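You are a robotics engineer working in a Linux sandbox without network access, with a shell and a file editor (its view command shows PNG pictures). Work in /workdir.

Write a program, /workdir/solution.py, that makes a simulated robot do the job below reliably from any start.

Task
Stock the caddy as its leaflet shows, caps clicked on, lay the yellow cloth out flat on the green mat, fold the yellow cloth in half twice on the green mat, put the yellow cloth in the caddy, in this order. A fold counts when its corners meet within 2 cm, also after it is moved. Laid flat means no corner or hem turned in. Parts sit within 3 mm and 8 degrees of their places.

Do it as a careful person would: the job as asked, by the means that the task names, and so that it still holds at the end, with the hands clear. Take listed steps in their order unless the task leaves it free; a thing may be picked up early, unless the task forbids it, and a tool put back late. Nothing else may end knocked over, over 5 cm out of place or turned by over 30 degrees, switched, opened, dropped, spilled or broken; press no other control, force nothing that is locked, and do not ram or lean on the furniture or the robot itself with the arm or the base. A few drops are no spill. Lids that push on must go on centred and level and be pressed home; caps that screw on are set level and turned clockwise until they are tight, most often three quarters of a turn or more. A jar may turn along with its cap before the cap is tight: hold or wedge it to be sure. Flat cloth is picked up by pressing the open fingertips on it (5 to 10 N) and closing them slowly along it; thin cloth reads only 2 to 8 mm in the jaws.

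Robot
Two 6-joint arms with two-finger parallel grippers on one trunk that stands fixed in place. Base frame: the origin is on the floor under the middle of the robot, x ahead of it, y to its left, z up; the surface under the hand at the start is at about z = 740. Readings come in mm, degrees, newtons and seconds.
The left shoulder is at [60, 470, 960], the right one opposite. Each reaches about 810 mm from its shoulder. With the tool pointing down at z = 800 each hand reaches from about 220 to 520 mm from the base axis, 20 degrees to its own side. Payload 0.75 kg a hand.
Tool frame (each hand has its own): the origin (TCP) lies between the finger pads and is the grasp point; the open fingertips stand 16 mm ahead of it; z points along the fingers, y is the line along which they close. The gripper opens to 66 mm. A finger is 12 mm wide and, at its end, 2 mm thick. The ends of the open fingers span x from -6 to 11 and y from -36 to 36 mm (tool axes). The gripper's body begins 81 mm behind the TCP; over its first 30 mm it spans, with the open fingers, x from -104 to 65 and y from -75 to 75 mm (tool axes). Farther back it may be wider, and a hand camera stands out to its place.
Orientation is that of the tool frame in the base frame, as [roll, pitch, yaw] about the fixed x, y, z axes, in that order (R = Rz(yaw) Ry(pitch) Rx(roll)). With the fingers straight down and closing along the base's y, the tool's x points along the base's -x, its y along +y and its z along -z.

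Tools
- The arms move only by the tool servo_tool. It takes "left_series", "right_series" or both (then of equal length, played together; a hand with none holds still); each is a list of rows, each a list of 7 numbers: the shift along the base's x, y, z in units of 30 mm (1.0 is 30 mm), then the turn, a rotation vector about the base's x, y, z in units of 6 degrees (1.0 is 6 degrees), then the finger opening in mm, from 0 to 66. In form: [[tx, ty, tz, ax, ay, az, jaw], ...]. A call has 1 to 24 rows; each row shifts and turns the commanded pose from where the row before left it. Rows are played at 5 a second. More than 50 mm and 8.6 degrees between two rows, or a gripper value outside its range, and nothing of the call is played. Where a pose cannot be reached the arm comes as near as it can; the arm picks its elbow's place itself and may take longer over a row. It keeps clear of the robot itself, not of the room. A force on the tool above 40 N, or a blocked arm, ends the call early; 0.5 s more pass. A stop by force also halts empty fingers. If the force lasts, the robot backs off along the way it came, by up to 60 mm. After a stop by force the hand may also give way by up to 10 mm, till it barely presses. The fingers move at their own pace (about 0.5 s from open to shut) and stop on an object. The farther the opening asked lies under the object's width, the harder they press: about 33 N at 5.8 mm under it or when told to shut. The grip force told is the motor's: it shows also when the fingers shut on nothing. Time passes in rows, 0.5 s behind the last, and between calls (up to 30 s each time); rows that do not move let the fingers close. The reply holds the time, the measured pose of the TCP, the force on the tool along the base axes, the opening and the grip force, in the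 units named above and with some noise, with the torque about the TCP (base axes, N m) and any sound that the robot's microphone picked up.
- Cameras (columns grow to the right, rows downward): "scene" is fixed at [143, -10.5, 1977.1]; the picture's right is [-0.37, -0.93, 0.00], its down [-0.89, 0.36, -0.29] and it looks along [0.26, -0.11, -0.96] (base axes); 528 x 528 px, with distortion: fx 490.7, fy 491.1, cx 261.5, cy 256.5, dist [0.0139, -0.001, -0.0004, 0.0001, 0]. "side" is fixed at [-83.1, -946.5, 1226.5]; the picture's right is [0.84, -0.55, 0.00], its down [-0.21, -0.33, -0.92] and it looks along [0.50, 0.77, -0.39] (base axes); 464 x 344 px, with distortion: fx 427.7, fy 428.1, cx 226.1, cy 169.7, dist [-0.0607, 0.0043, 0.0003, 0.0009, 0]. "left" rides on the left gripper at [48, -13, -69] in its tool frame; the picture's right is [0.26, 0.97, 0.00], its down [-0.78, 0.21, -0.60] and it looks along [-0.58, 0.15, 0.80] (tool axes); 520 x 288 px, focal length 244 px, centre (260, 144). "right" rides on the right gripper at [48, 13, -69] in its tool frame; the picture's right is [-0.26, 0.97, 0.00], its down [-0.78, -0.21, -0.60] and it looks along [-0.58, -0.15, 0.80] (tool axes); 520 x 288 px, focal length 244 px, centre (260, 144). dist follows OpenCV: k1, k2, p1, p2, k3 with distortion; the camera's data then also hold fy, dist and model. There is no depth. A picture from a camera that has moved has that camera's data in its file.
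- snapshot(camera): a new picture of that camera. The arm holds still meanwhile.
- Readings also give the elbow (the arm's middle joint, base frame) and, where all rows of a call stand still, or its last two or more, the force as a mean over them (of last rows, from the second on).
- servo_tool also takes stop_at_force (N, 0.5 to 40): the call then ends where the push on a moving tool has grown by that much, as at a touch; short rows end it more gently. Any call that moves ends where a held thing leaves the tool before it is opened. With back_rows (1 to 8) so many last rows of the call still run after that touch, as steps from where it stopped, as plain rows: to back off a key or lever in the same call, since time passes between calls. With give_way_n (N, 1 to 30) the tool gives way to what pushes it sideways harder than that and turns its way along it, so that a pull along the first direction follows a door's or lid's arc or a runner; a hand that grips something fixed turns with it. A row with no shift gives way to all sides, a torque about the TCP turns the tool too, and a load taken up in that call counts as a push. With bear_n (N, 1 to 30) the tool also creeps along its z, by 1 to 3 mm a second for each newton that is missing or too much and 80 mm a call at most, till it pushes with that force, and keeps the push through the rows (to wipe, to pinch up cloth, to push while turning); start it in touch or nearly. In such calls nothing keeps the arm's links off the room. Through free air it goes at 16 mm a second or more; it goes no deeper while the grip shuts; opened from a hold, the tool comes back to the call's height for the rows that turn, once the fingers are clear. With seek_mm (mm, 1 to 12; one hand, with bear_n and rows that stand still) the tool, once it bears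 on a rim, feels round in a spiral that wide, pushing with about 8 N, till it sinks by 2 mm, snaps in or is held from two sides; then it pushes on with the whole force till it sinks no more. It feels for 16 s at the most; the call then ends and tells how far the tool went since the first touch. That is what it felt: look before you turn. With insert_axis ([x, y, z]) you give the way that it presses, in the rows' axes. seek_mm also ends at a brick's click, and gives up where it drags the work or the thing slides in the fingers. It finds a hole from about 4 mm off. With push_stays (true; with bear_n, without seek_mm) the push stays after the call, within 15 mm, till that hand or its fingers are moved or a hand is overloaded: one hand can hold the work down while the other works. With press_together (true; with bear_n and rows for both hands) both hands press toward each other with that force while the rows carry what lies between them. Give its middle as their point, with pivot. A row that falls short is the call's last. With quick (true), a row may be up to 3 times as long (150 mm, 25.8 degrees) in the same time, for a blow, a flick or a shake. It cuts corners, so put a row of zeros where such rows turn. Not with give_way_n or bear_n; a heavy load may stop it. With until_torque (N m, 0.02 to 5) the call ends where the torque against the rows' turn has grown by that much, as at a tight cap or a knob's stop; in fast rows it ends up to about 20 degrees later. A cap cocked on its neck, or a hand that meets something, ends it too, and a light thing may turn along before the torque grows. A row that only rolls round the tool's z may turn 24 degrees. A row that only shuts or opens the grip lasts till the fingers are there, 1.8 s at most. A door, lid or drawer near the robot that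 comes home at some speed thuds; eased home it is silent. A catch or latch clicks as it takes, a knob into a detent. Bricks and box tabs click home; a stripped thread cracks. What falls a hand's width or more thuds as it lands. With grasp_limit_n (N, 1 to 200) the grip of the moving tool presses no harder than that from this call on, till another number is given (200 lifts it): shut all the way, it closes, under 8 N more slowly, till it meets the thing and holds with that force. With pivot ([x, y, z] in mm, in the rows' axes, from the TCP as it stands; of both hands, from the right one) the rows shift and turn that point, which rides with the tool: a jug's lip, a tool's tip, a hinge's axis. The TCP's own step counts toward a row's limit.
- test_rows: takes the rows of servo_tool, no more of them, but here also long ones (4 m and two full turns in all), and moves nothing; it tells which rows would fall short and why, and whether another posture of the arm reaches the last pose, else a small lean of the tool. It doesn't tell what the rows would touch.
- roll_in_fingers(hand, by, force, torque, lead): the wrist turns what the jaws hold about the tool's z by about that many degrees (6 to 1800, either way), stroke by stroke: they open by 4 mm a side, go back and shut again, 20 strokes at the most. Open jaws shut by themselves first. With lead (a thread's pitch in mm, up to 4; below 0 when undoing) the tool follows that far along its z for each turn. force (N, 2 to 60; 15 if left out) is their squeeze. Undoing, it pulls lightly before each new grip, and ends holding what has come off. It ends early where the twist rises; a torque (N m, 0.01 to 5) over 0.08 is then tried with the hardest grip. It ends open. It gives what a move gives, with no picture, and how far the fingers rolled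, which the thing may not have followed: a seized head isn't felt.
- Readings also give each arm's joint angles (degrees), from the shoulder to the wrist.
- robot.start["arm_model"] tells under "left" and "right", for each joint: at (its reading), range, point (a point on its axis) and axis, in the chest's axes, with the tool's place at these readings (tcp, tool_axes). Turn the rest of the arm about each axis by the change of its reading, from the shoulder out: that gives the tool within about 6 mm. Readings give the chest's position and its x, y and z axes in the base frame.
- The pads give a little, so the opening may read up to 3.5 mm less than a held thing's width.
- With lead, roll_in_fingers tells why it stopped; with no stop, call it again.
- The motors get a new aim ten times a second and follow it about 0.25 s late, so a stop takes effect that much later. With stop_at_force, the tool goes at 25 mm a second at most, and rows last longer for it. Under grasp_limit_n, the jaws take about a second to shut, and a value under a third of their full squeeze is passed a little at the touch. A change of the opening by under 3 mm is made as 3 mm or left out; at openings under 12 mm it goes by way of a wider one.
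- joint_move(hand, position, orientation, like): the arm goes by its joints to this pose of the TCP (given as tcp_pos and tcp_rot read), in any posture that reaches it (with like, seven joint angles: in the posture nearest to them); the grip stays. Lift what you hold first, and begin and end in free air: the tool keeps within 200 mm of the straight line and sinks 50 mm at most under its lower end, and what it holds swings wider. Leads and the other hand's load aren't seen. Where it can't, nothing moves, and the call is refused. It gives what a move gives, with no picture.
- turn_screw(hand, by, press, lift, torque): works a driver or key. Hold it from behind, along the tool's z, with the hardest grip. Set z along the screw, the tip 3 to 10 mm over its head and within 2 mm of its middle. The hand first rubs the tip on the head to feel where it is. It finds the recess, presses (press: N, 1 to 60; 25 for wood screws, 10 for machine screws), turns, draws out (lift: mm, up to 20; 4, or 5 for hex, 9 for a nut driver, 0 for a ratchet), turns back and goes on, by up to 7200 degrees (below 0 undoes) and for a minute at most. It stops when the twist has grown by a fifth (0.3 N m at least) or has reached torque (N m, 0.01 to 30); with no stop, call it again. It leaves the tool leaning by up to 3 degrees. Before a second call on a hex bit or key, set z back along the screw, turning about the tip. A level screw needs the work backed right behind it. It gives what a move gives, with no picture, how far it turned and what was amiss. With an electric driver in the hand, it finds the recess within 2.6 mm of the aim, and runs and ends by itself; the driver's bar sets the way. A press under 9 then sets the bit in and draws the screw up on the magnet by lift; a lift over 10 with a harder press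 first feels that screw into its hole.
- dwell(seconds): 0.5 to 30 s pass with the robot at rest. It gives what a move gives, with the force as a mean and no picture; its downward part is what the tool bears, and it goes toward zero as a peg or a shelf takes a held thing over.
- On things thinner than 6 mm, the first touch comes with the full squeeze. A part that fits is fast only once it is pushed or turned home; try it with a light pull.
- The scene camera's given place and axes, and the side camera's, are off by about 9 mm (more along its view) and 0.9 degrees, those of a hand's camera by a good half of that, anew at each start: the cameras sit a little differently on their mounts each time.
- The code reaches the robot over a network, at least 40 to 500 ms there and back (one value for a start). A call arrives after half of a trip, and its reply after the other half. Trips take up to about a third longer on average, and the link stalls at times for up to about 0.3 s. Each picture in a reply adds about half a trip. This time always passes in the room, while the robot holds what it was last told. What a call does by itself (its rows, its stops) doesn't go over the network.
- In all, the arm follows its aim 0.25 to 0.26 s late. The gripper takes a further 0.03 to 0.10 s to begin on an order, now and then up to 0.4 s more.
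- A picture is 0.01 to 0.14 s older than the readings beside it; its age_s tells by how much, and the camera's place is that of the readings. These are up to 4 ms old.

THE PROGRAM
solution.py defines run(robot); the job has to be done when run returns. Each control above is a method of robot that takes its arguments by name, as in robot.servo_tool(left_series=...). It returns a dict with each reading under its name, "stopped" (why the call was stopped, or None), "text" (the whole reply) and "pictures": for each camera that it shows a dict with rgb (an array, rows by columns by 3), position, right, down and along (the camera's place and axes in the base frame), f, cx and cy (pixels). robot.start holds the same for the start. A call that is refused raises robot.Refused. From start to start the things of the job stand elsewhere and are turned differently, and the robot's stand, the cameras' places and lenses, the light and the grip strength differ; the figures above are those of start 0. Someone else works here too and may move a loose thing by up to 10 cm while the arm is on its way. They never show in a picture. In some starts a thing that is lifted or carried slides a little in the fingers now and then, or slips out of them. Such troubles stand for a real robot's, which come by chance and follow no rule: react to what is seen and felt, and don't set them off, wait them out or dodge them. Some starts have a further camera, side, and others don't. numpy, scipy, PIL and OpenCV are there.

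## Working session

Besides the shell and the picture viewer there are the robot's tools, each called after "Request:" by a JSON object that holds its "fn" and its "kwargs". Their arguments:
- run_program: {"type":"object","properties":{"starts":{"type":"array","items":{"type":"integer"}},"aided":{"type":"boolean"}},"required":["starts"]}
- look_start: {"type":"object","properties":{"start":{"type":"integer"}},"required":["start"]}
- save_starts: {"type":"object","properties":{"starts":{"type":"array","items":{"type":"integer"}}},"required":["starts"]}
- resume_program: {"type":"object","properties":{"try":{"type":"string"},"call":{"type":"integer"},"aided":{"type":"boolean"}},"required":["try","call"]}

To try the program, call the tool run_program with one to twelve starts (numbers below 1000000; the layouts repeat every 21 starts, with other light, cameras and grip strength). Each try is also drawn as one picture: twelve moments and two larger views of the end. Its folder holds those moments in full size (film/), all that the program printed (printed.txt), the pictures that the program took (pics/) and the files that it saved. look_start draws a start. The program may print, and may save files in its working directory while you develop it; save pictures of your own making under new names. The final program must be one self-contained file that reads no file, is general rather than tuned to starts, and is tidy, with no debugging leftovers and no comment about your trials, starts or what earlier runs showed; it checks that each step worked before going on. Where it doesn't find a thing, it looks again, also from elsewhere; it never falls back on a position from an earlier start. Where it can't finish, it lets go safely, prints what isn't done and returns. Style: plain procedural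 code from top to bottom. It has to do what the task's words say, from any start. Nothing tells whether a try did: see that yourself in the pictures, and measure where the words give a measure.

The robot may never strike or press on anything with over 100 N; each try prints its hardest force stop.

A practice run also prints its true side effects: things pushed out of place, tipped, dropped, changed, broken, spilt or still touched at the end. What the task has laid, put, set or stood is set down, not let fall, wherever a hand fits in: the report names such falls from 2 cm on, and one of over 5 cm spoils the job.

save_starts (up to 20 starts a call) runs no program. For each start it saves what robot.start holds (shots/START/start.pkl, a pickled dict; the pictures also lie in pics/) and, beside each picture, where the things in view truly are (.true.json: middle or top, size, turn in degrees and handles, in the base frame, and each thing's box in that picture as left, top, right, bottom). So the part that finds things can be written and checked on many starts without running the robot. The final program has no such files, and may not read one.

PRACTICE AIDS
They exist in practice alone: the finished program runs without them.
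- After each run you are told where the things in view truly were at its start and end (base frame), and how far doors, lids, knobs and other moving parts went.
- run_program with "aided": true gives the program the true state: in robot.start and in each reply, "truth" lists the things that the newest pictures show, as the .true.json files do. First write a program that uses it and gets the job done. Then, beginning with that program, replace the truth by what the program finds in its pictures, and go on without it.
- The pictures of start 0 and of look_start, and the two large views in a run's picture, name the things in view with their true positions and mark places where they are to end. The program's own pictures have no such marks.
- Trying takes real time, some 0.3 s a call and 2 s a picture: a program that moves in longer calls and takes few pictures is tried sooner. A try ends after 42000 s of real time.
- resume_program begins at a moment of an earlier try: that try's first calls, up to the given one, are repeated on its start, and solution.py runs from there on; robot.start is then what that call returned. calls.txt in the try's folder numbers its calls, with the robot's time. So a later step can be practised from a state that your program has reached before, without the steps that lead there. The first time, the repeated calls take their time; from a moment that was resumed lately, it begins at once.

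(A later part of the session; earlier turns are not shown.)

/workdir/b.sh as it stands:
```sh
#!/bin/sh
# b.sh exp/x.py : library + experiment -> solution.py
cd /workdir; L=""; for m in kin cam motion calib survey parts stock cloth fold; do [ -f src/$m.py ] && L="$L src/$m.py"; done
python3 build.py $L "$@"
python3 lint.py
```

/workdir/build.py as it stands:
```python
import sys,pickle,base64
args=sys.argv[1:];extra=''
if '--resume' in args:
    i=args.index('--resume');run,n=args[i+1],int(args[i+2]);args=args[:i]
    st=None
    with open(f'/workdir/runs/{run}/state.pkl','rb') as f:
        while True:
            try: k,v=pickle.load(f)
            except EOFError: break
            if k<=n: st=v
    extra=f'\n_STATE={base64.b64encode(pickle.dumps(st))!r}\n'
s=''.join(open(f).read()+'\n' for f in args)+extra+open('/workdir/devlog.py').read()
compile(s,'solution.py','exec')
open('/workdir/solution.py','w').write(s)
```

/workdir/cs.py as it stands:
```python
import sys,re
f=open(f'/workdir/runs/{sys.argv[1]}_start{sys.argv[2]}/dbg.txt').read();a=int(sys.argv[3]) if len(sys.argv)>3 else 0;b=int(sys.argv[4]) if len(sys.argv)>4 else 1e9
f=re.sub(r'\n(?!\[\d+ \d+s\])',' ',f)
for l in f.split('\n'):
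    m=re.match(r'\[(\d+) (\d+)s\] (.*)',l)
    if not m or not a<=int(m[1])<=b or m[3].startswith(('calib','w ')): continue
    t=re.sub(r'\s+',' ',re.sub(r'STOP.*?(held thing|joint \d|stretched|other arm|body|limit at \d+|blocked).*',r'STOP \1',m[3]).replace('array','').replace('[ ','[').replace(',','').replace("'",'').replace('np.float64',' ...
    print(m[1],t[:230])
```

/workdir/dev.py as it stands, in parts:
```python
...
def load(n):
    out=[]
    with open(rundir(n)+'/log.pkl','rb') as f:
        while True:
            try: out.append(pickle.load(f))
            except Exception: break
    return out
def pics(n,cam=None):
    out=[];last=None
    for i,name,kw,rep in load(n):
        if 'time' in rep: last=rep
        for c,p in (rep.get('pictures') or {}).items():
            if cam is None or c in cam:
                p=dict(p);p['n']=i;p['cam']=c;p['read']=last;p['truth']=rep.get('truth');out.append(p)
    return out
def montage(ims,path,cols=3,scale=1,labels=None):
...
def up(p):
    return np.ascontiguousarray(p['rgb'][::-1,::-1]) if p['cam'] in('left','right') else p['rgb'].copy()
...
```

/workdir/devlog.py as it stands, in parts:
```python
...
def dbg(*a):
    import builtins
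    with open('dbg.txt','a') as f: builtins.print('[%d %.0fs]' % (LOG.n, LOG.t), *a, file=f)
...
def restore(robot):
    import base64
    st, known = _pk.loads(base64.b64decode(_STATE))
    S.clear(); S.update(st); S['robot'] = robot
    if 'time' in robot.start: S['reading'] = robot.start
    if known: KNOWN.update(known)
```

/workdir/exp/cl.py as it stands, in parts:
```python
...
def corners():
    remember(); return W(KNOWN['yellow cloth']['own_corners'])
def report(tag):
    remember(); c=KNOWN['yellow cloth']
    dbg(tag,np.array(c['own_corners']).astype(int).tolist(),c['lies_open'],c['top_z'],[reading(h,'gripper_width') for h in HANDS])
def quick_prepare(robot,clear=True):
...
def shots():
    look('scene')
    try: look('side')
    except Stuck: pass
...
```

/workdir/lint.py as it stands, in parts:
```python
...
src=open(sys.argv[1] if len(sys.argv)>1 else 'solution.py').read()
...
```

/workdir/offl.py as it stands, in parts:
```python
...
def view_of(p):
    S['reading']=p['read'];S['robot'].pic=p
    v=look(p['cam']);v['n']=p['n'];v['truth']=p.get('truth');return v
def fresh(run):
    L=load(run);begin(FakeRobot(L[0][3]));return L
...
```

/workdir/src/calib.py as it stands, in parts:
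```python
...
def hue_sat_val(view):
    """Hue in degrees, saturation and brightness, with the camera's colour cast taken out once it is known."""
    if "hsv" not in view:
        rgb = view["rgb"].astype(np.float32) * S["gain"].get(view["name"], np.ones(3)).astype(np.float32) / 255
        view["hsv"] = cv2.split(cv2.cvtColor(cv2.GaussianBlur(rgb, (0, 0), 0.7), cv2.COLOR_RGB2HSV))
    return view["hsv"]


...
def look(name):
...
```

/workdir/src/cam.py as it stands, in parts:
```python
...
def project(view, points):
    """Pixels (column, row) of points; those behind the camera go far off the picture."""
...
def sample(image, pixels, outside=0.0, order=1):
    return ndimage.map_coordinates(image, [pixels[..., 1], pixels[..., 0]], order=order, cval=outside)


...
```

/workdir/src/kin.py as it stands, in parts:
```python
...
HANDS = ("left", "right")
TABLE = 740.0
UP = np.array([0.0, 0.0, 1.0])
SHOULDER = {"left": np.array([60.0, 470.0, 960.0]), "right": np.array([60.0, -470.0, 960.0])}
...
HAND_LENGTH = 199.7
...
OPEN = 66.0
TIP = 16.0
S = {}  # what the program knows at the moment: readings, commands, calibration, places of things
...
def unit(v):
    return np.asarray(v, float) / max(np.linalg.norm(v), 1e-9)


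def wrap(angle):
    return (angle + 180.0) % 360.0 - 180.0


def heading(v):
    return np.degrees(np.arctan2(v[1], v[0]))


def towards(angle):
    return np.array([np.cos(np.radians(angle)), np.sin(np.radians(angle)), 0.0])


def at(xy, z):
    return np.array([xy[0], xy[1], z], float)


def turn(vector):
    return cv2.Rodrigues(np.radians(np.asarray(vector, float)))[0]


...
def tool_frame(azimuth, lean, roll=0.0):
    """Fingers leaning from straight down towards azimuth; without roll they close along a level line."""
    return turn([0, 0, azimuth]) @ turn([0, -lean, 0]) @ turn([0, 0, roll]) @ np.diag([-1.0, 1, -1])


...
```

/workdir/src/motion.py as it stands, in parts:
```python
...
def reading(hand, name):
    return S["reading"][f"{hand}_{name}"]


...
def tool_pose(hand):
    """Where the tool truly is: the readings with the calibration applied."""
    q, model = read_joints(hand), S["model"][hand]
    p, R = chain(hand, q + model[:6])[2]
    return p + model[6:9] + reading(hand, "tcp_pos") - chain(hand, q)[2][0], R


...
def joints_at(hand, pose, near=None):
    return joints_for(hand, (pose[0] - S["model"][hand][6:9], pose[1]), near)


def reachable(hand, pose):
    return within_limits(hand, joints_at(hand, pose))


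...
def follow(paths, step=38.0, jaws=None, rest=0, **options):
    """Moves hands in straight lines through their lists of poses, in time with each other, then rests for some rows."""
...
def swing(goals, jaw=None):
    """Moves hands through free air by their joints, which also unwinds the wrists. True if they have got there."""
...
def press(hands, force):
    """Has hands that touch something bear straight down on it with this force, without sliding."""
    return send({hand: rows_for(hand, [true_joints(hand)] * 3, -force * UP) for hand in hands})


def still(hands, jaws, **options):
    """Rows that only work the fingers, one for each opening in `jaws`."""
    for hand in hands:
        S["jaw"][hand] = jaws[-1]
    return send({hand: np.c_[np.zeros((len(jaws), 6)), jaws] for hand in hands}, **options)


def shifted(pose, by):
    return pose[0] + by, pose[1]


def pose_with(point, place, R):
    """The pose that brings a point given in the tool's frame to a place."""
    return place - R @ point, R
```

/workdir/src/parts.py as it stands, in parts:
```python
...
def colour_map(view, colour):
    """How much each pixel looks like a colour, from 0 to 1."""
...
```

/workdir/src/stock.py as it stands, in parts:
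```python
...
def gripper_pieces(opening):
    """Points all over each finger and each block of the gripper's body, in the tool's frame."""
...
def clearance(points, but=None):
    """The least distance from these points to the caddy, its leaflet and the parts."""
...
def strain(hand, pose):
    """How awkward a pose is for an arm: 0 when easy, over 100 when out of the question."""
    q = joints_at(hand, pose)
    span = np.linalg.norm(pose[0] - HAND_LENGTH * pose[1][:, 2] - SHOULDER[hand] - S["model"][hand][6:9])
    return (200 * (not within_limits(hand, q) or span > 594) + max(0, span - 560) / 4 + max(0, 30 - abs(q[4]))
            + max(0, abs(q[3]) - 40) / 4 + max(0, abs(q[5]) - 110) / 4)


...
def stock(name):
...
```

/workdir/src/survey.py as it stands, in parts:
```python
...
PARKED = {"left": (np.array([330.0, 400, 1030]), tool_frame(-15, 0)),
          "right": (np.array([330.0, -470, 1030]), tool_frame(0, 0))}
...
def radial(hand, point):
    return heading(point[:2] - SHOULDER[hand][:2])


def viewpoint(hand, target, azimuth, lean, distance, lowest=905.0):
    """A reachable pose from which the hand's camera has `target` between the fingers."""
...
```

```bash
cd /workdir && cat > src/cloth.py <<'E'

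# ---------------------------------------------------------------- handling the cloth

LEFTWARD = {"left": 1, "right": -1}
FINGERTIP = np.array([5.0, 0, TIP])
CELL = 1.5


def tip_pose(place, azimuth, lean):
    """The pose that puts the lowest part of the fingers' ends at a place."""
    return pose_with(FINGERTIP + [np.clip(lean / 3, -5, 5), 0, 0], np.asarray(place, float), tool_frame(azimuth, lean))


def tip_of(hand):
    p, R = tool_pose(hand)
    return p + R @ FINGERTIP


def stance_cost(hand, places, azimuth, lean, opening=50):
    """How unfit a way of holding the hand is for having its fingertips at these places."""
    poses = [tip_pose(place, azimuth, lean) for place in places]
    points = np.vstack(gripper_pieces(opening))
    return (max(strain(hand, pose) + 4 * max(0, 10 - clearance(points @ pose[1].T + pose[0])) for pose in poses)
            + abs(lean) / 4 + abs(wrap(azimuth - radial(hand, places[0]))) / 30)


def best_stance(hand, places, azimuth, turns=(0, 10, -10, 20, -20, 30, -30)):
    """The cost, azimuth and lean of the best way of holding the hand for these places, near an azimuth."""
    return min((stance_cost(hand, places, azimuth + by, lean) + abs(by) / 4, azimuth + by, lean)
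               for by in turns for lean in range(0, 37, 4))


def pinch(poses, opening, force=7):
    """Presses the open fingertips on the cloth at these poses and closes them slowly along it."""
    for height in (30, 12, 2):
        follow({hand: [shifted(pose, height * UP)] for hand, pose in poses.items()}, step=26,
               jaws={hand: opening for hand in poses})
    press(poses, force)
    if not still(poses, [*np.arange(opening - 4.5, 3, -4.5), 0, 0], grasp_limit_n=200):
        still(poses, [0, 0, 0])
    dbg("pinch", [(h, tip_of(h) - poses[h][0] - poses[h][1] @ FINGERTIP, reading(h, "gripper_width")) for h in poses])


def span():
    return np.linalg.norm(tip_of("left") - tip_of("right"))


def stretch(most=370):
    """Draws the hands apart until the cloth between them holds them back."""
    for step in range(16):
        before, along = span(), unit(tip_of("left") - tip_of("right"))
        done = follow({hand: [shifted(tool_pose(hand), 7 * LEFTWARD[hand] * along)] for hand in HANDS})
        dbg("span", round(span()), reading("left", "contact_force"), reading("right", "contact_force"))
        if not done or step and span() - before < 9 or span() > most:
            break


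def carried(hand, place, azimuth, lean):
    """A pose with the fingertips at a place, tipped away from the shoulder as far as the arm's reach asks."""
    across = np.cross(towards(radial(hand, place)), UP)
    for by in range(0, 60, 2):
        pose = pose_with(FINGERTIP, place, turn(by * across) @ tool_frame(azimuth, lean))
        if wrist_span(hand, pose) < 578:
            break
    return pose


def carry(middle, yaw, half, path, lean=6, **options):
    """Leads a hem held by both hands along a path of (distance from `middle` towards `yaw`, height)."""
    return follow({hand: [carried(hand, at(middle, TABLE + height) + s * towards(yaw) + side * half * towards(yaw + 90),
                                  yaw - 87 * side, lean) for s, height in path]
                   for hand, side in LEFTWARD.items()}, **options)


def overlook(middle):
    views = []
    for hand in HANDS:
        swing({other: PARKED[other] for other in HANDS if other != hand}
              | {hand: viewpoint(hand, middle + [0, -15 * LEFTWARD[hand], 0], -82 * LEFTWARD[hand], -2, 500)}, OPEN)
        views.append(look(hand))
    return views


def cloth_map(views, middle, reach=270):
    """The mat seen from above round a place: how far each cell shows cloth, whether it is seen, and its place."""
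    steps = np.arange(-reach, reach, CELL)
    places = np.dstack([*np.meshgrid(middle[0] + steps, middle[1] + steps, indexing="ij"), np.full((len(steps),) * 2, TABLE + 2)])
    cloth, mat = np.zeros((2, len(steps), len(steps)))
    for view in views:
        pixels = project(view, places)
        cloth += sample(colour_map(view, "cloth") * view["free"], pixels)
        mat += sample(colour_map(view, "mat") * view["free"], pixels)
    return cloth / np.maximum(cloth + mat, 0.3), cloth + mat > 0.3, places


def crossing(chart, start, direction, reach=90):
    """Where a line from a point on the cloth leaves it."""
    cloth, _, places = chart
    line = start + np.arange(0, reach, 0.5)[:, None] * direction
    on = sample(cloth, ((line - places[0, 0])[:, 1::-1]) / CELL) > 0.5
    return line[np.flatnonzero(on).max(initial=0)]
E
python3 - <<'E'
s=open('/workdir/src/stock.py').read()
s=s.replace('''    q = joints_at(hand, pose)
    span = np.linalg.norm(pose[0] - HAND_LENGTH * pose[1][:, 2] - SHOULDER[hand] - S["model"][hand][6:9])
''','''    q, span = joints_at(hand, pose), wrist_span(hand, pose)
''')
open('/workdir/src/stock.py','w').write(s)
s=open('/workdir/src/motion.py').read()
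s=s.replace('''def reachable(hand, pose):''','''def wrist_span(hand, pose):
    return np.linalg.norm(pose[0] - HAND_LENGTH * pose[1][:, 2] - SHOULDER[hand] - S["model"][hand][6:9])


def reachable(hand, pose):''')
open('/workdir/src/motion.py','w').write(s)
s=open('/workdir/exp/cl.py').read()
s=s.replace("dbg(tag,np.array(c['own_corners']).astype(int).tolist(),c['lies_open'],c['top_z'],[reading(h,'gripper_width') for h in HANDS])",
"dbg(tag,corners().round().astype(int).tolist(),c['lies_open'],c['top_z'],[reading(h,'gripper_width') for h in HANDS],{k:v for k,v in c.items() if k not in ('name','centre','corners','top_z','own_corners','lies_open','box')} or '')")
open('/workdir/exp/cl.py','w').write(s)
E
cat > exp/cf.py <<'E'
def pairs():
    c=corners(); o=np.argsort(c[:,0]); return sorted(c[o[:2]],key=lambda p:-p[1]),sorted(c[o[2:]],key=lambda p:-p[1])
def frames(src,dst):
    a=unit(at(src[1]-src[0],0)); inward=np.cross(a,UP); inward*=np.sign(inward@(np.mean(dst,0)-src[0]))
    return {'left':(at(src[0],TABLE),a,inward),'right':(at(src[1],TABLE),-a,inward)}
def hem_point(h,fr,view,side=12):
    c,along,inward=fr; chart=cloth_map([view],c,110)
    p=crossing(chart,c+45*along+38*inward,-along)+side*along
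    return crossing(chart,p,-inward)
def take(fr,opening=50,inside=44,force=7,side=12,least=1.0):
    hands=list(fr)
    st={h:best_stance(h,[fr[h][0]+12*fr[h][1]+20*fr[h][2]],heading(fr[h][1])) for h in hands}; dbg('stance',[np.round(v).tolist() for v in st.values()])
    pts={}
    for attempt in range(3):
        swing({h:viewpoint(h,fr[h][0]+15*fr[h][1]+15*fr[h][2],st[h][1],st[h][2],200,800) for h in hands},OPEN)
        for h in hands: pts[h]=hem_point(h,fr[h],look(h),side)
        poses={h:tip_pose(at(pts[h]+(inside-opening/2)*fr[h][2],TABLE)-2*towards(radial(h,pts[h])),*st[h][1:]) for h in hands}
        follow({h:[shifted(poses[h],55*UP)] for h in hands}); pinch(poses,opening,force); [look(h) for h in hands]; report('pinched')
        hands=[h for h in hands if reading(h,'gripper_width')<least]
        if not hands: break
        still(hands,[opening]); follow({h:[shifted(poses[h],60*UP)] for h in hands}); opening+=6; inside+=6; force+=2
    return pts,st
def away(hands,up=70):
    follow({h:[shifted(tool_pose(h),up*UP)] for h in hands}); [look(h) for h in hands]
def tips(tag): dbg(tag,[tip_of(h).round() for h in HANDS])
def hold_frame():
    m=(tip_of('left')+tip_of('right'))/2; return m,heading(tip_of('left')-tip_of('right'))-90,span()/2
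E
cat > exp/c7.py <<'E'
def run(robot):
    restore(robot); cy=S['caddy'][1]+290; xn=S['caddy'][0]-242+24; mid=np.array([xn+145,cy,TABLE])
    near,far=pairs(); take(frames(near,far))
    m,yaw,half=hold_frame(); half+=1
    carry(m,yaw,half,[(25,80),(90,190)],step=28)
    o=np.array([xn+300,cy,TABLE])
    carry(o,0,half,[(-70,280),(10,290)],step=28); shots(); report('up')
    carry(o,0,half,[(5,262),(-45,215),(-155,95),(-225,42),(-272,26)],step=25)
    shots(); report('laid'); tips('tips'); still(HANDS,[OPEN,OPEN]); away(HANDS); overlook(mid); shots(); report('flat')
    near,far=pairs(); take(frames(far,near))
    m,yaw,half=hold_frame(); half+=1
    carry(m,yaw,half,[(-25,80),(-70,190)],step=28)
    o=np.array([xn+185,cy,TABLE])
    carry(o,0,half,[(10,290),(5,262),(-45,215),(-125,135),(-170,110)],step=25); shots(); [look(h) for h in HANDS]; report('turn'); tips('tips')
    xb=np.sort(corners()[corners()[:,2].argsort()[:2],0]).mean()
    o=np.array([xb,cy,TABLE])
    carry(o,0,half,[(-125,104),(-85,82),(-50,50),(-24,28)],step=20)
    shots(); [look(h) for h in HANDS]; report('over'); tips('tips'); still(HANDS,[OPEN,OPEN]); away(HANDS); overlook(mid); shots(); report('fold1')
E
./b.sh exp/cl.py exp/cf.py exp/c7.py --resume 017_start1 32
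```

```text
undefined TAB in quick_prepare
```

Request:
{"fn": "resume_program", "kwargs": {"try": "017_start1", "call": 125, "aided": true}}

```text
start 1: the program ran to its end; ended at 335 s after 108 calls; force stops 1, the hardest at 40 N; side effects: none; picture: runs/018_start1/film.png
truly, at the start (base frame, mm): blue spray bottle middle [412.0, -444.0, 793.0], turned 9.0 degrees; swab tube middle [510.0, -413.0, 781.0], turned 136.0 degrees; yellow dusting brush middle [323.0, -205.0, 785.0], turned -73.0 degrees; red air puffer middle [404.0, 41.0, 796.0], turned -85.0 degrees; orange spray cap middle [329.0, -28.0, 752.0], turned -75.0 degrees; green swab lid middle [328.0, -149.0, 748.0], turned 165.0 degrees; yellow cloth middle [509.0, -32.0, 756.0], its own corners [[458.0, 3.0, 741.0], [438.0, -77.0, 749.0], [621.0, -75.0, 741.0], [522.0, 33.0, 741.0]], 27% lying open; green mat top [574.0, 16.0, 740.0], turned -90.0 degrees; caddy top [471.0, -260.0, 744.0], turned -90.0 degrees; white cleaning caddy middle [500.0, -260.0, 754.0], turned -90.0 degrees
truly, at the end (base frame, mm): blue spray bottle middle [412.0, -444.0, 793.0], turned 9.0 degrees; swab tube middle [510.0, -413.0, 781.0], turned 136.0 degrees; yellow dusting brush middle [323.0, -205.0, 785.0], turned -73.0 degrees; red air puffer middle [567.0, -574.0, 762.0], turned -3.0 degrees; orange spray cap middle [482.0, -537.0, 752.0], turned 136.0 degrees; green swab lid middle [482.0, -490.0, 747.0], turned 112.0 degrees; yellow cloth middle [359.0, 106.0, 755.0], its own corners [[376.0, 140.0, 777.0], [437.0, 132.0, 748.0], [381.0, 134.0, 777.0], [357.0, 168.0, 741.0]], 19% lying open; green mat top [574.0, 16.0, 740.0], turned -90.0 degrees; caddy top [471.0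, -260.0, 744.0], turned -90.0 degrees; white cleaning caddy middle [500.0, -260.0, 754.0], turned -90.0 degrees; white data lead middle [392.0, 722.0, 743.0]
```

```bash
cd /workdir && cat > cv.py <<'E'
from dev import *
import sys
# cv.py RUN START [from to] : scene/side strip -> v/a.jpg, hand cams -> v/b.jpg
r=f'runs/{sys.argv[1]}_start{sys.argv[2]}';a=int(sys.argv[3]) if len(sys.argv)>3 else 0;b=int(sys.argv[4]) if len(sys.argv)>4 else 1e9
P=[p for p in pics(r) if a<=p['n']<=b]
def zoom(p,c,half):
    import numpy as np
    d=(np.array(c)-p['position']);u=p['f']*(d@p['right'])/(d@p['along'])+p['cx'];v=p['f']*(d@p['down'])/(d@p['along'])+p['cy'];h=half*p['f']/(d@p['along'])
    M=np.array([[150/h,0,150-u*150/h],[0,150/h,130-v*150/h]]);return cv2.warpAffine(p['rgb'],M,(300,260),flags=cv2.INTER_CUBIC)
import pickle
cy=float(sys.argv[5]) if len(sys.argv)>5 else 0
A=[p for p in P if p['cam']=='side'];B=[p for p in P if p['cam']=='scene']
n=min(max(len(B),1),7)
B=B+[None]*(-len(B)%n)
ims=[zoom(p,(440,cy,760),270) if p else np.zeros((260,300,3),np.uint8) for p in B]+[zoom(p,(440,cy,830),260) for p in A]
if ims: montage(ims,'v/a.jpg',cols=n,labels=[p['n'] if p else '' for p in B+A])
H=[p for p in P if p['cam'] in('left','right')]
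if H: montage([up(p) for p in H],'v/b.jpg',cols=4,scale=.75,labels=[str(p['n'])+p['cam'] for p in H])
E
python3 cs.py 018 1; python3 cv.py 018 1
```

```text
0 stance [[1.0 -91.0 0.0|1.0 89.0 0.0]]
9 pinch [(left ([-6.3 0.5 0.5]) 3.1) (right ([-0.1 -6.8 -3.3]) 0.0)]
11 pinched [[539 186 741|298 149 740|282 -127 741|492 -32 741]] 0.9 756.0 [3.1 0.0]
21 pinch [(right ([-0. -2.3 -2.5]) 0.0)]
22 pinched [[539 186 741|298 149 740|282 -127 741|492 -32 741]] 0.9 756.0 [2.8 0.0]
32 pinch [(right ([2.6 -2. -1.9]) 0.0)]
33 pinched [[540 175 741|298 149 740|256 -130 740|484 -33 741]] 0.9 756.0 [2.8 0.0]
39 up [[561 198 806|571 179 1024|556 205 775|515 40 741]] 0.23 1041.0 [2.8 61.9]
42 laid [[501 264 757|287 189 758|508 265 755|532 52 741]] 0.41 785.0 [2.8 61.9]
42 tips [([295. 185. 771.]) ([293. -112. 767.])]
52 flat [[501 264 757|279 180 756|508 265 755|532 52 741]] 0.42 779.0 [65.8 66.1]
52 stance [[2.0 -84.0 0.0|223.0 66.0 36.0]]
56 STOP joint 2
57 STOP joint 2
58 STOP joint 2
59 STOP joint 2
61 pinch [(left ([-4.9 1.2 0.7]) 2.4) (right ([-21.9 -26.7 13.2]) 0.0)]
63 pinched [[505 255 765|287 194 745|506 254 768|535 55 741]] 0.39 779.0 [2.4 0.0]
65 STOP joint 2
68 STOP joint 2
69 STOP joint 2
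70 STOP joint 2
71 STOP joint 2
73 pinch [(right ([-19.8 -27.6 22. ]) 0.0)]
74 pinched [[505 255 765|287 194 745|506 254 768|535 55 741]] 0.39 779.0 [2.4 0.0]
76 STOP joint 2
79 STOP limit at 40
80 STOP joint 2
81 STOP joint 2
82 STOP joint 2
84 pinch [(right ([-19.8 -28.1 13.9]) 0.0)]
85 pinched [[505 255 765|287 194 745|506 254 768|535 55 741]] 0.39 779.0 [2.4 0.0]
87 STOP joint 2
93 turn [[287 140 871|422 139 748|287 138 873|350 174 741]] 0.18 885.0 [2.1 62.3]
93 tips [([288. 137. 848.]) ([285. -56. 867.])]
98 over [[358 142 787|421 139 748|359 141 790|341 173 741]] 0.18 801.0 [2.1 62.3]
98 tips [([357. 141. 764.]) ([359. -50. 780.])]
108 fold1 [[360 145 777|421 138 748|365 139 777|341 173 741]] 0.19 788.0 [65.8 66.1]
```

View /workdir/v/a.jpg

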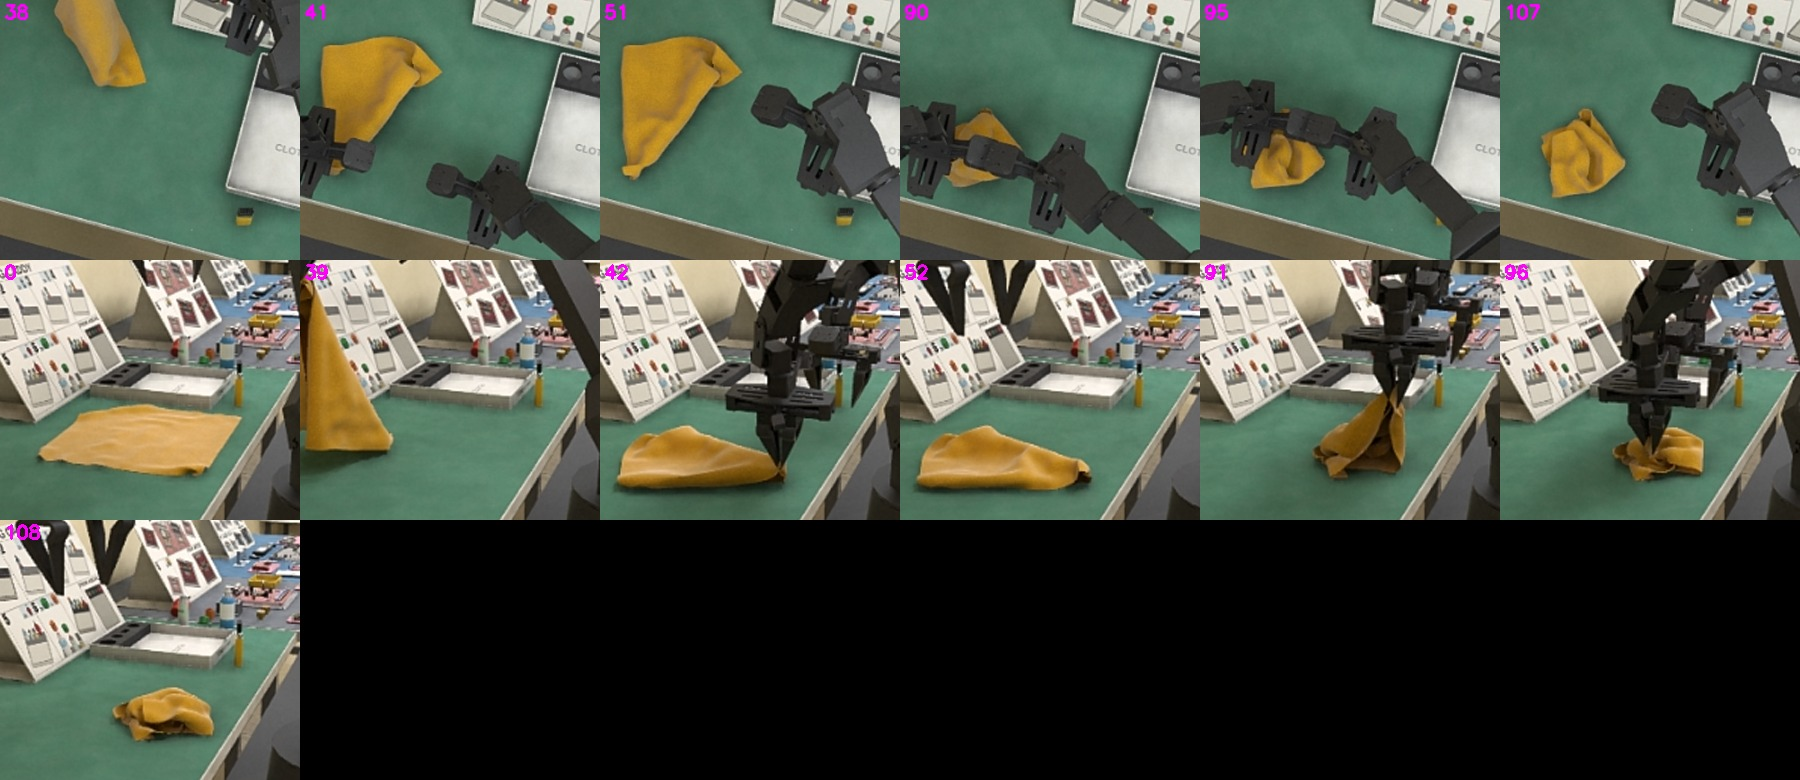

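View /workdir/v/b.jpg

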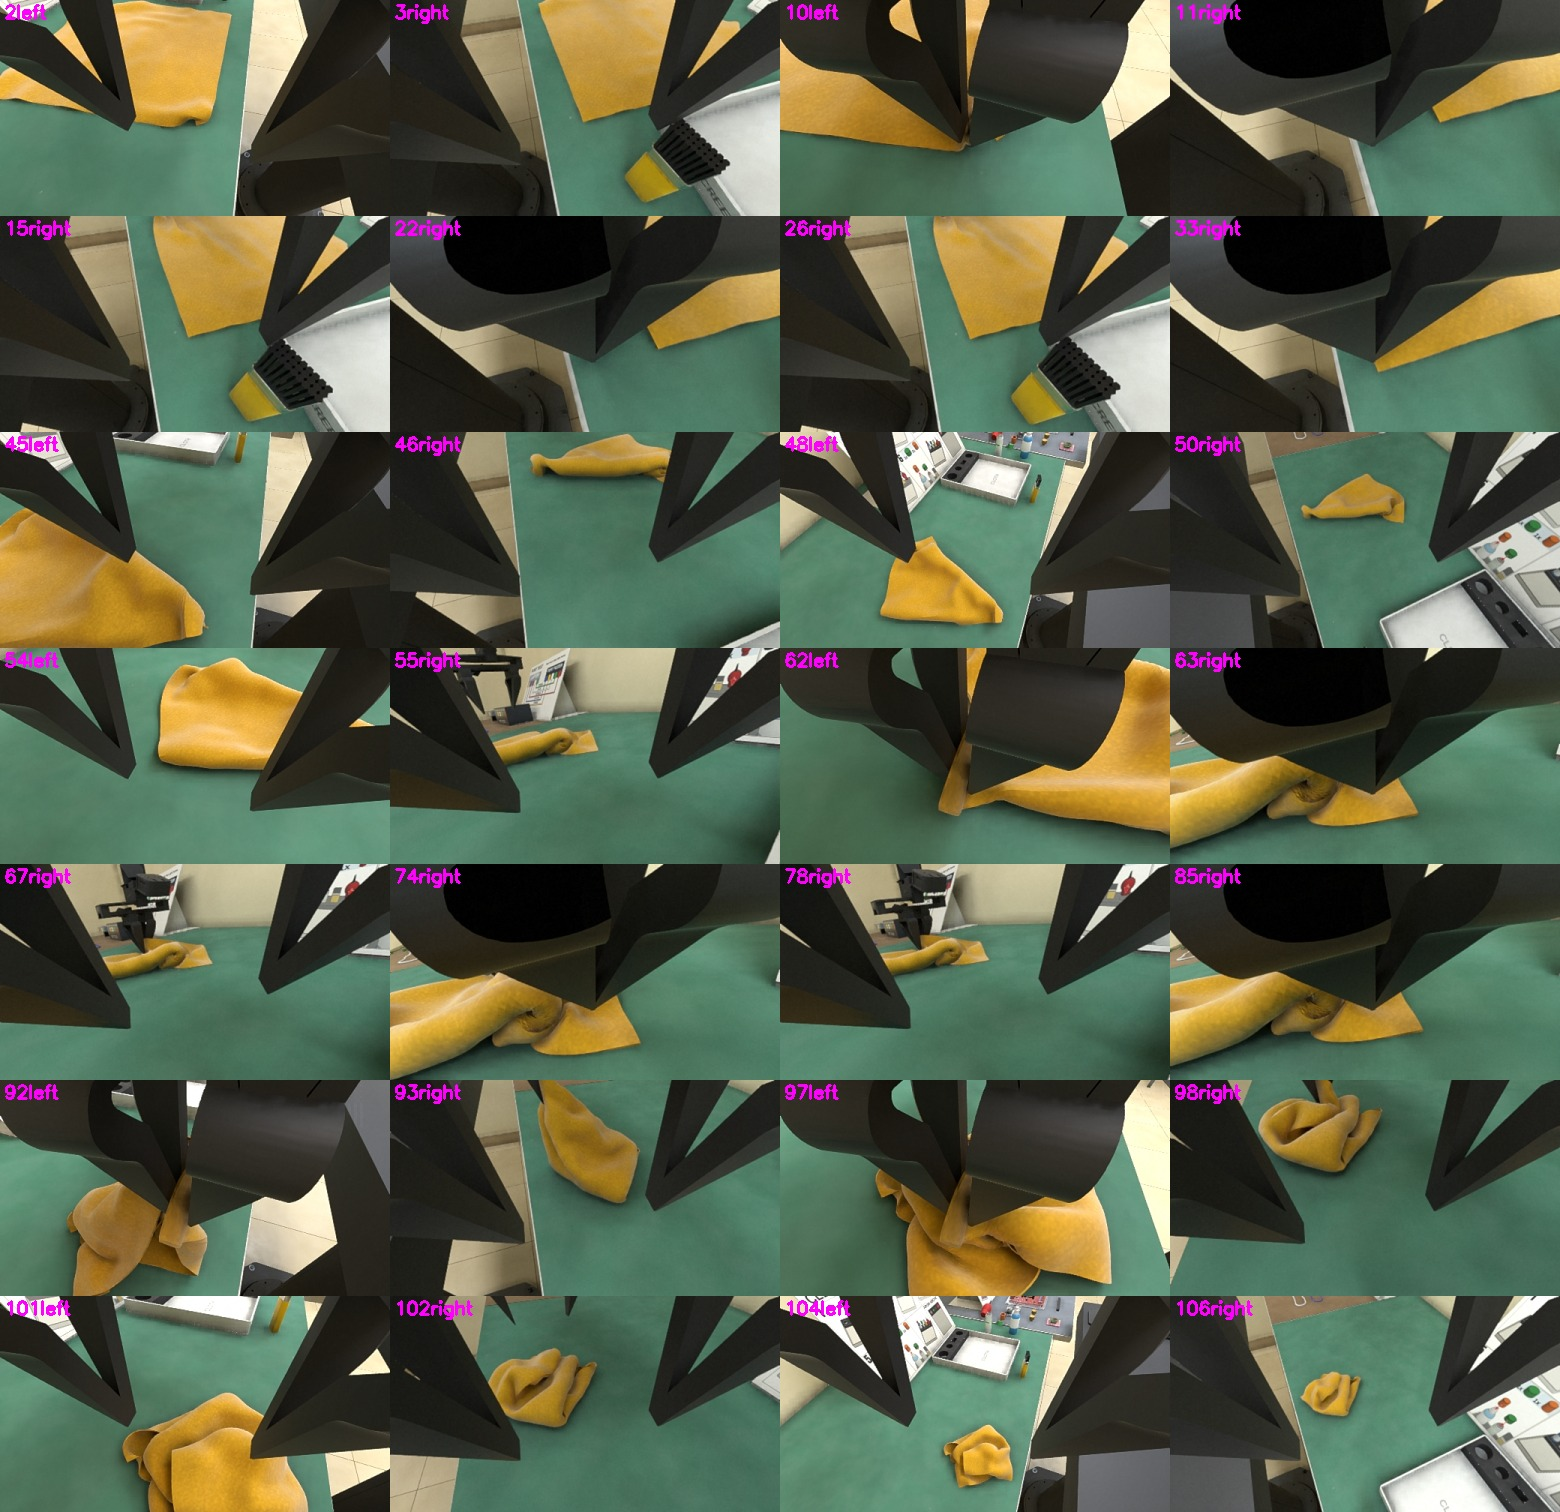

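```bash
cd /workdir && cat offl.py; sed -n 1,18p src/parts.py; sed -n 1,100p src/calib.py
```

```text
# offline helpers: load the source modules without a robot
from dev import *
import os
def dbg(*a):
    if not QUIET: print(*a)
QUIET=False
for m in ('kin','cam','motion','calib','survey','parts','stock','cloth','fold'):
    if os.path.exists(f'/workdir/src/{m}.py'): exec(open(f'/workdir/src/{m}.py').read())
class FakeRobot:
    Refused=RuntimeError
    def __init__(s,start): s.start=start
    def snapshot(s,camera): return {'pictures':{camera:s.pic}}
def view_of(p):
    S['reading']=p['read'];S['robot'].pic=p
    v=look(p['cam']);v['n']=p['n'];v['truth']=p.get('truth');return v
def fresh(run):
    L=load(run);begin(FakeRobot(L[0][3]));return L
def dots(im,px,c=(255,0,255),r=1):
    for u in np.reshape(px,(-1,2)):
        if abs(u).max()<2000: cv2.circle(im,(int(u[0]*16),int(u[1]*16)),int(r*16),c,-1,cv2.LINE_AA,4)
    return im

# ---------------------------------------------------------------- finding the parts

# Profiles from the foot up: height, radius and the colour above that height. For the flat brush, half its thickness.
PROFILES = {
    "bottle": [(0, 17, "blue"), (28, 17, "pale"), (68, 17, "blue"), (75, 16.5, "blue"), (82, 11, "pale"),
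               (86, 11, "pale"), (87, 9, "pale"), (96, 9, "pale"), (97, 6, "pale"), (106, 6, "pale")],
    "tube": [(0, 12, "pale"), (72, 12, "pale"), (73, 11, "pale"), (76, 11, "pale"), (77, 8, "any"), (83, 8, "any")],
    "brush": [(0, 7, "yellow"), (30, 7, "yellow"), (58, 5, "any"), (67, 5, "dark"), (68, 4.2, "dark"), (90, 4.2, "dark")],
    "puffer": [(0, 14, "red"), (26, 14, "red"), (32, 18, "red"), (40, 20.4, "red"), (48, 21, "red"), (57, 19.6, "red"),
               (65, 16, "red"), (71, 11, "red"), (75, 4.5, "dark"), (112, 1.5, "dark")],
    "lid": [(0, 12.3, "green"), (16, 12.3, "green")],
    "cap": [(0, 11, "orange"), (24, 11, "orange")]}
BRUSH_HALF_WIDTH = 12.6
HUES = {"blue": (205, 22, 0.5), "red": (0, 13, 0.6), "orange": (23, 9, 0.45), "yellow": (45, 10, 0.62),
        "green": (122, 17, 0.45), "cloth": (40, 17, 0.4)}


# ---------------------------------------------------------------- colours

def hue_sat_val(view):
    """Hue in degrees, saturation and brightness, with the camera's colour cast taken out once it is known."""
    if "hsv" not in view:
        rgb = view["rgb"].astype(np.float32) * S["gain"].get(view["name"], np.ones(3)).astype(np.float32) / 255
        view["hsv"] = cv2.split(cv2.cvtColor(cv2.GaussianBlur(rgb, (0, 0), 0.7), cv2.COLOR_RGB2HSV))
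    return view["hsv"]


def ramp(value, low, high):
    return np.clip((value - low) / (high - low), 0, 1)


def hue_near(hue, middle, width, soft=4.0):
    return ramp(width - np.abs(wrap(hue - middle)), -soft, soft)


def mat_colour(view):
    hue, sat, val = hue_sat_val(view)
    return hue_near(hue, 152, 35) * ramp(sat, 0.15, 0.25) * ramp(val, 0.1, 0.16)


def mat_brightness(view):
    on_mat = mat_colour(view) > 0.9
    return float(np.median(hue_sat_val(view)[2][on_mat])) if on_mat.sum() > 200 else 0.4


# ---------------------------------------------------------------- the caddy, and calibration on it

# In the caddy's own frame: origin under its middle, x towards the rack.
CADDY_LOW, CADDY_HIGH = np.array([-133.0, -100, 0]), np.array([133.0, 100, 28])
RACK_LOW, RACK_HIGH = np.array([72.0, -97, 4]), np.array([130.0, 97, 26])
TRAY_MIDDLE = np.array([-29.0, 0, 4])
MODEL_SPREAD = np.array([1.2, 0.8, 0.8, 2.5, 2.5, 2.5, 14, 5, 3, 0.4, 0.4, 0.4, 4, 4, 7])


def from_caddy(points, caddy=None):
    x, y, yaw = S["caddy"] if caddy is None else caddy
    return points @ turn([0, 0, yaw]).T + [x, y, TABLE]


def to_caddy(points, caddy=None):
    x, y, yaw = S["caddy"] if caddy is None else caddy
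    return (points - [x, y, TABLE]) @ turn([0, 0, yaw])


def camera_in_tool(hand):
    side = 1 if hand == "right" else -1
    u, _, v = np.linalg.svd([[-0.2557 * side, -0.7759, -0.5768], [0.9668, -0.205 * side, -0.1526 * side],
                             [0, -0.5967, 0.8025]])
    return {"R": u @ v, "t": np.array([48, 12.7 * side, -69.5])}


def finger_outline(opening):
    """Samples of the fingertips' edges that the hand's own camera sees, in the tool's frame."""
    out = []
    for side in (-1, 1):
        y = opening / 2
        far, near = np.array([0.1, side * (y + 0.35), 16]), np.array([10.0, side * (y + 0.55), 16.4])
        inner, outer = np.array([-0.347, side * 0.09, -1]), np.array([0.216, side * 0.4, -1])
        back = near + [0, side * 0.5, 0]
        out += [line_samples(far + inner, far + 25 * inner, [-1, -side, 0], 2),
                line_samples(0.9 * far + 0.1 * near, 0.15 * far + 0.85 * near, [0, -side, 3], 1),
                line_samples(back + outer, back + 19 * outer, [1, side, 1], 2)]
    return np.vstack(out)


def clear_of_fingers(view, opening):
    camera = nudged(dict(view, **camera_in_tool(view["name"])), S["model"][view["name"]][9:])
    hidden = np.zeros(view["rgb"].shape[:2], np.uint8)
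    for side in (-1, 1):
        finger = np.array([[0, 0, 16], [10, 1, 16.5], [-24, 6, -54], [22, 22, -26], [28, 24, -40], [27, 24, -52],
                           [27, 4, -52], [-20, 25, -54]])
        pixels = project(camera, (finger + [0, opening / 2, 0]) * [1, side, 1])
        cv2.fillConvexPoly(hidden, cv2.convexHull(np.clip(pixels, -3000, 3000).astype(np.int32)), 1)
    margin = 9 if view["name"] in S["gain"] else 31
    return (1 - cv2.dilate(hidden, np.ones((margin, margin), np.uint8))).astype(np.float32)


def calibrated(raw, model):
    """A hand camera's view put right by a model: six joint offsets, a shift, and the camera's seat."""
    axes, points, _ = raw["chain"]
    view = nudged(raw, model[9:])
    for axis, point, offset in list(zip(axes, points, model))[::-1]:
        R = turn(axis * offset)
        view["R"], view["t"] = R @ view["R"], point + R @ (view["t"] - point)
    view["t"] = view["t"] + model[6:9]
    return view


def look(name):
    raw = raw_view(name, call("snapshot", camera=name)["pictures"][name])
    if name not in HANDS:
        return nudged(raw, S["model"][name])
    raw["chain"] = chain(name, read_joints(name))
    raw["free"] = clear_of_fingers(raw, reading(name, "gripper_width"))
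    return dict(calibrated(raw, S["model"][name]), raw=raw)
```

```bash
cd /workdir && cat >> offl.py <<'E'
def views_of(run,cams=None,a=0,b=1e9):
    L=fresh(run);st=[]
    with open(run+'/state.pkl','rb') as f:
        while True:
            try: st.append(pickle.load(f))
            except EOFError: break
    rb=S['robot'];S.update(st[-1][1][0]);S['robot']=rb
    return [view_of(p) for p in pics(run,cams) if a<=p['n']<=b and p['read'] is not None],st[-1][1][1]
E
sed -n '/^def begin/,/^$/p' src/*.py; sed -n 150,260p src/calib.py
cat > t18.py <<'E'
from offl import *
V,K=views_of('runs/018_start1',None,1,52)
ims=[]
for v in V:
    if v['n'] in (2,3,15,48,50,51):
        h,s,val=hue_sat_val(v)
        ims+=[v['rgb'][:288],np.uint8(255*colour_map(v,'cloth')*v['free'])[:288]] if v['name']!='scene' else [v['rgb'][140:428],np.uint8(255*colour_map(v,'cloth'))[140:428]]
montage(ims,'v/a.jpg',cols=4,scale=.7)
E
python3 t18.py
```

```text
def begin(robot):
    S.clear()
    S.update(robot=robot, reading=robot.start, sounds="", gain={}, fingers={}, jaw={hand: OPEN for hand in HANDS},
             play={hand: np.zeros(6) for hand in HANDS}, push={hand: np.zeros(3) for hand in HANDS},
             model={"left": np.zeros(15), "right": np.zeros(15), "scene": np.zeros(6), "side": np.zeros(6)})

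    return best, score


def aimed_at_caddy(view, reach, count):
    """The view with its camera turned so that the caddy appears where it is known to be: the likeliest ways."""
    patches = [(from_caddy(points), colour) for points, colour in caddy_patches(view)]
    angles = np.linspace(-reach, reach, 13)
    turns = np.array([[a, b, c, 0, 0, 0] for a in angles for b in angles for c in angles[2:11:2]])
    scores = np.array([sum(sample(colour, project(nudged(view, x), points), 0.4, 0).mean() for points, colour in patches)
                       for x in turns])
    chosen = []
    for _ in range(count):
        x = turns[scores.argmax()]
        scores[np.linalg.norm(turns - x, axis=1) < 0.35 * reach] = 0
        chosen.append(nudged(view, x))
    return chosen


def greenness(view):
    rgb = view["rgb"] * S["gain"].get(view["name"], np.ones(3))
    return cv2.GaussianBlur((rgb[..., 1] - rgb[..., 0]).astype(np.float32), (0, 0), 0.7)


def brightness(view):
    return cv2.GaussianBlur(view["rgb"].min(2).astype(np.float32), (0, 0), 0.6)


def caddy_edges(view, radius, caddy=None):
    """Points of the caddy's outline and the rack's, in the caddy's frame, with their pixels and normals."""
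    eye = to_caddy(view["t"], caddy)
    shell, rack = box_outline(CADDY_LOW, CADDY_HIGH, eye, 6), box_outline(RACK_LOW, RACK_HIGH, eye, 4)
    at_rim = eye + (rack[:, :3] - eye) * ((CADDY_HIGH[2] - eye[2]) / (rack[:, 2:3] - eye[2]))
    hidden = (np.abs(at_rim[:, :2]) > RACK_HIGH[:2] + 0.5).any(1)
    rack[hidden & (rack[:, 0] > RACK_LOW[0]), 2] = CADDY_HIGH[2]
    rack = rack[~hidden | (rack[:, 0] > RACK_LOW[0]) & (rack[:, 5] == 0)]
    R = turn([0, 0, (S["caddy"] if caddy is None else caddy)[2]])
    edges = []
    for samples, image, least in ((shell, greenness(view), 5), (rack, brightness(view), 10)):
        placed = np.c_[from_caddy(samples[:, :3], caddy), samples[:, 3:6] @ R.T, samples[:, 6:] @ R.T]
        pixels, normals, found = find_edges(view, image, placed, radius, least)
        edges.append((samples[found, :3], pixels[found], normals[found]))
    return tuple(np.vstack(column) for column in zip(*edges))


def fitted_to_caddy(view, radii, spread=(3, 3, 3, 12, 12, 12)):
    """The view with its camera moved so that the caddy's outline fits, and the edges that agree."""
    x = np.zeros(6)
    for radius in radii:
        points, pixels, normals = caddy_edges(nudged(view, x), radius)
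        placed = from_caddy(points)
        x = least_squares(lambda x: np.r_[softened(edge_errors(nudged(view, x), placed, pixels, normals), radius / 5),
                                          x / spread], x).x
    good = np.abs(edge_errors(nudged(view, x), placed, pixels, normals)) < 1.0
    return nudged(view, x), (points[good], pixels[good], normals[good])


def adjust(hand, sightings, free_caddy, scale=1.0):
    """Fits a hand's model, and if asked the caddy's place, to the edges seen in several views."""
    camera, fingers = S["fingers"][hand]

    def errors(x):
        caddy = S["caddy"] + x[15:] * free_caddy
        seen = [edge_errors(calibrated(raw, x[:15]), from_caddy(points, caddy), pixels, normals)
                for raw, (points, pixels, normals) in sightings]
        return np.r_[0.35 * softened(np.concatenate(seen), scale),
                     softened(edge_errors(nudged(camera, x[9:15]), *fingers), 0.5),
                     0.6 * x[:15] / MODEL_SPREAD, 0.001 * x[15:]]

    x = least_squares(errors, np.r_[S["model"][hand], 0, 0, 0], x_scale="jac").x
    S["model"][hand], S["caddy"] = x[:15], S["caddy"] + x[15:] * free_caddy


def learn_colour_cast(name, views):
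    floor = from_caddy(grid(np.linspace(-95, 40, 8), np.linspace(-65, 65, 8), 4))
    seen = []
    for view in views:
        pixels = project(view, floor)
        rgb = np.stack([sample(view["rgb"][..., c], pixels, order=0) for c in range(3)], 1).astype(float)
        seen += [c / c.mean() for c, free in zip(rgb, sample(view["free"], pixels, order=0))
                 if free and 0.7 * c.max() < c.min() and 90 < c.max() < 250]
    S["gain"][name] = 1 / np.median(seen, 0) if len(seen) > 10 else np.ones(3)


def calibrate_from(hand, views, free_caddy):
    """Calibrates an arm from its camera's views of the caddy. Returns the number of views that fit well."""
    raws = [view["raw"] for view in views]
    fit_mount(hand, raws)
    S["gain"][hand] = np.ones(3)
    for raw in raws:
        raw["free"] = clear_of_fingers(raw, OPEN)
    sightings = []
    for raw in raws:
        view = calibrated(raw, S["model"][hand])
        fits = [fitted_to_caddy(v, (9, 6, 4, 2.5))[1] for v in [view] + aimed_at_caddy(view, 8, 3)]
        sightings.append((raw, max(fits, key=lambda edges: len(edges[0]))))
    for scale in (20, 2):
        adjust(hand, [sighting for sighting in sightings if len(sighting[1][0]) > 60] or sightings, free_caddy, scale)
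    for radius in (4, 2.5):
        sightings = [(raw, caddy_edges(calibrated(raw, S["model"][hand]), radius)) for raw in raws]
        adjust(hand, sightings, free_caddy)
    views = [calibrated(raw, S["model"][hand]) for raw in raws]
    learn_colour_cast(hand, views)
    agreeing = [(np.abs(edge_errors(view, from_caddy(points), pixels, normals)) < 1).sum()
                for view, (_, (points, pixels, normals)) in zip(views, sightings)]
    dbg("calib", hand, S["model"][hand].round(1), S["caddy"].round(1), np.array(agreeing), np.array([len(s[1][0]) for s in sightings]), S["gain"][hand].round(2).tolist())
    return views, sum(count > 60 for count in agreeing)


def begin(robot):
    S.clear()
    S.update(robot=robot, reading=robot.start, sounds="", gain={}, fingers={}, jaw={hand: OPEN for hand in HANDS},
```

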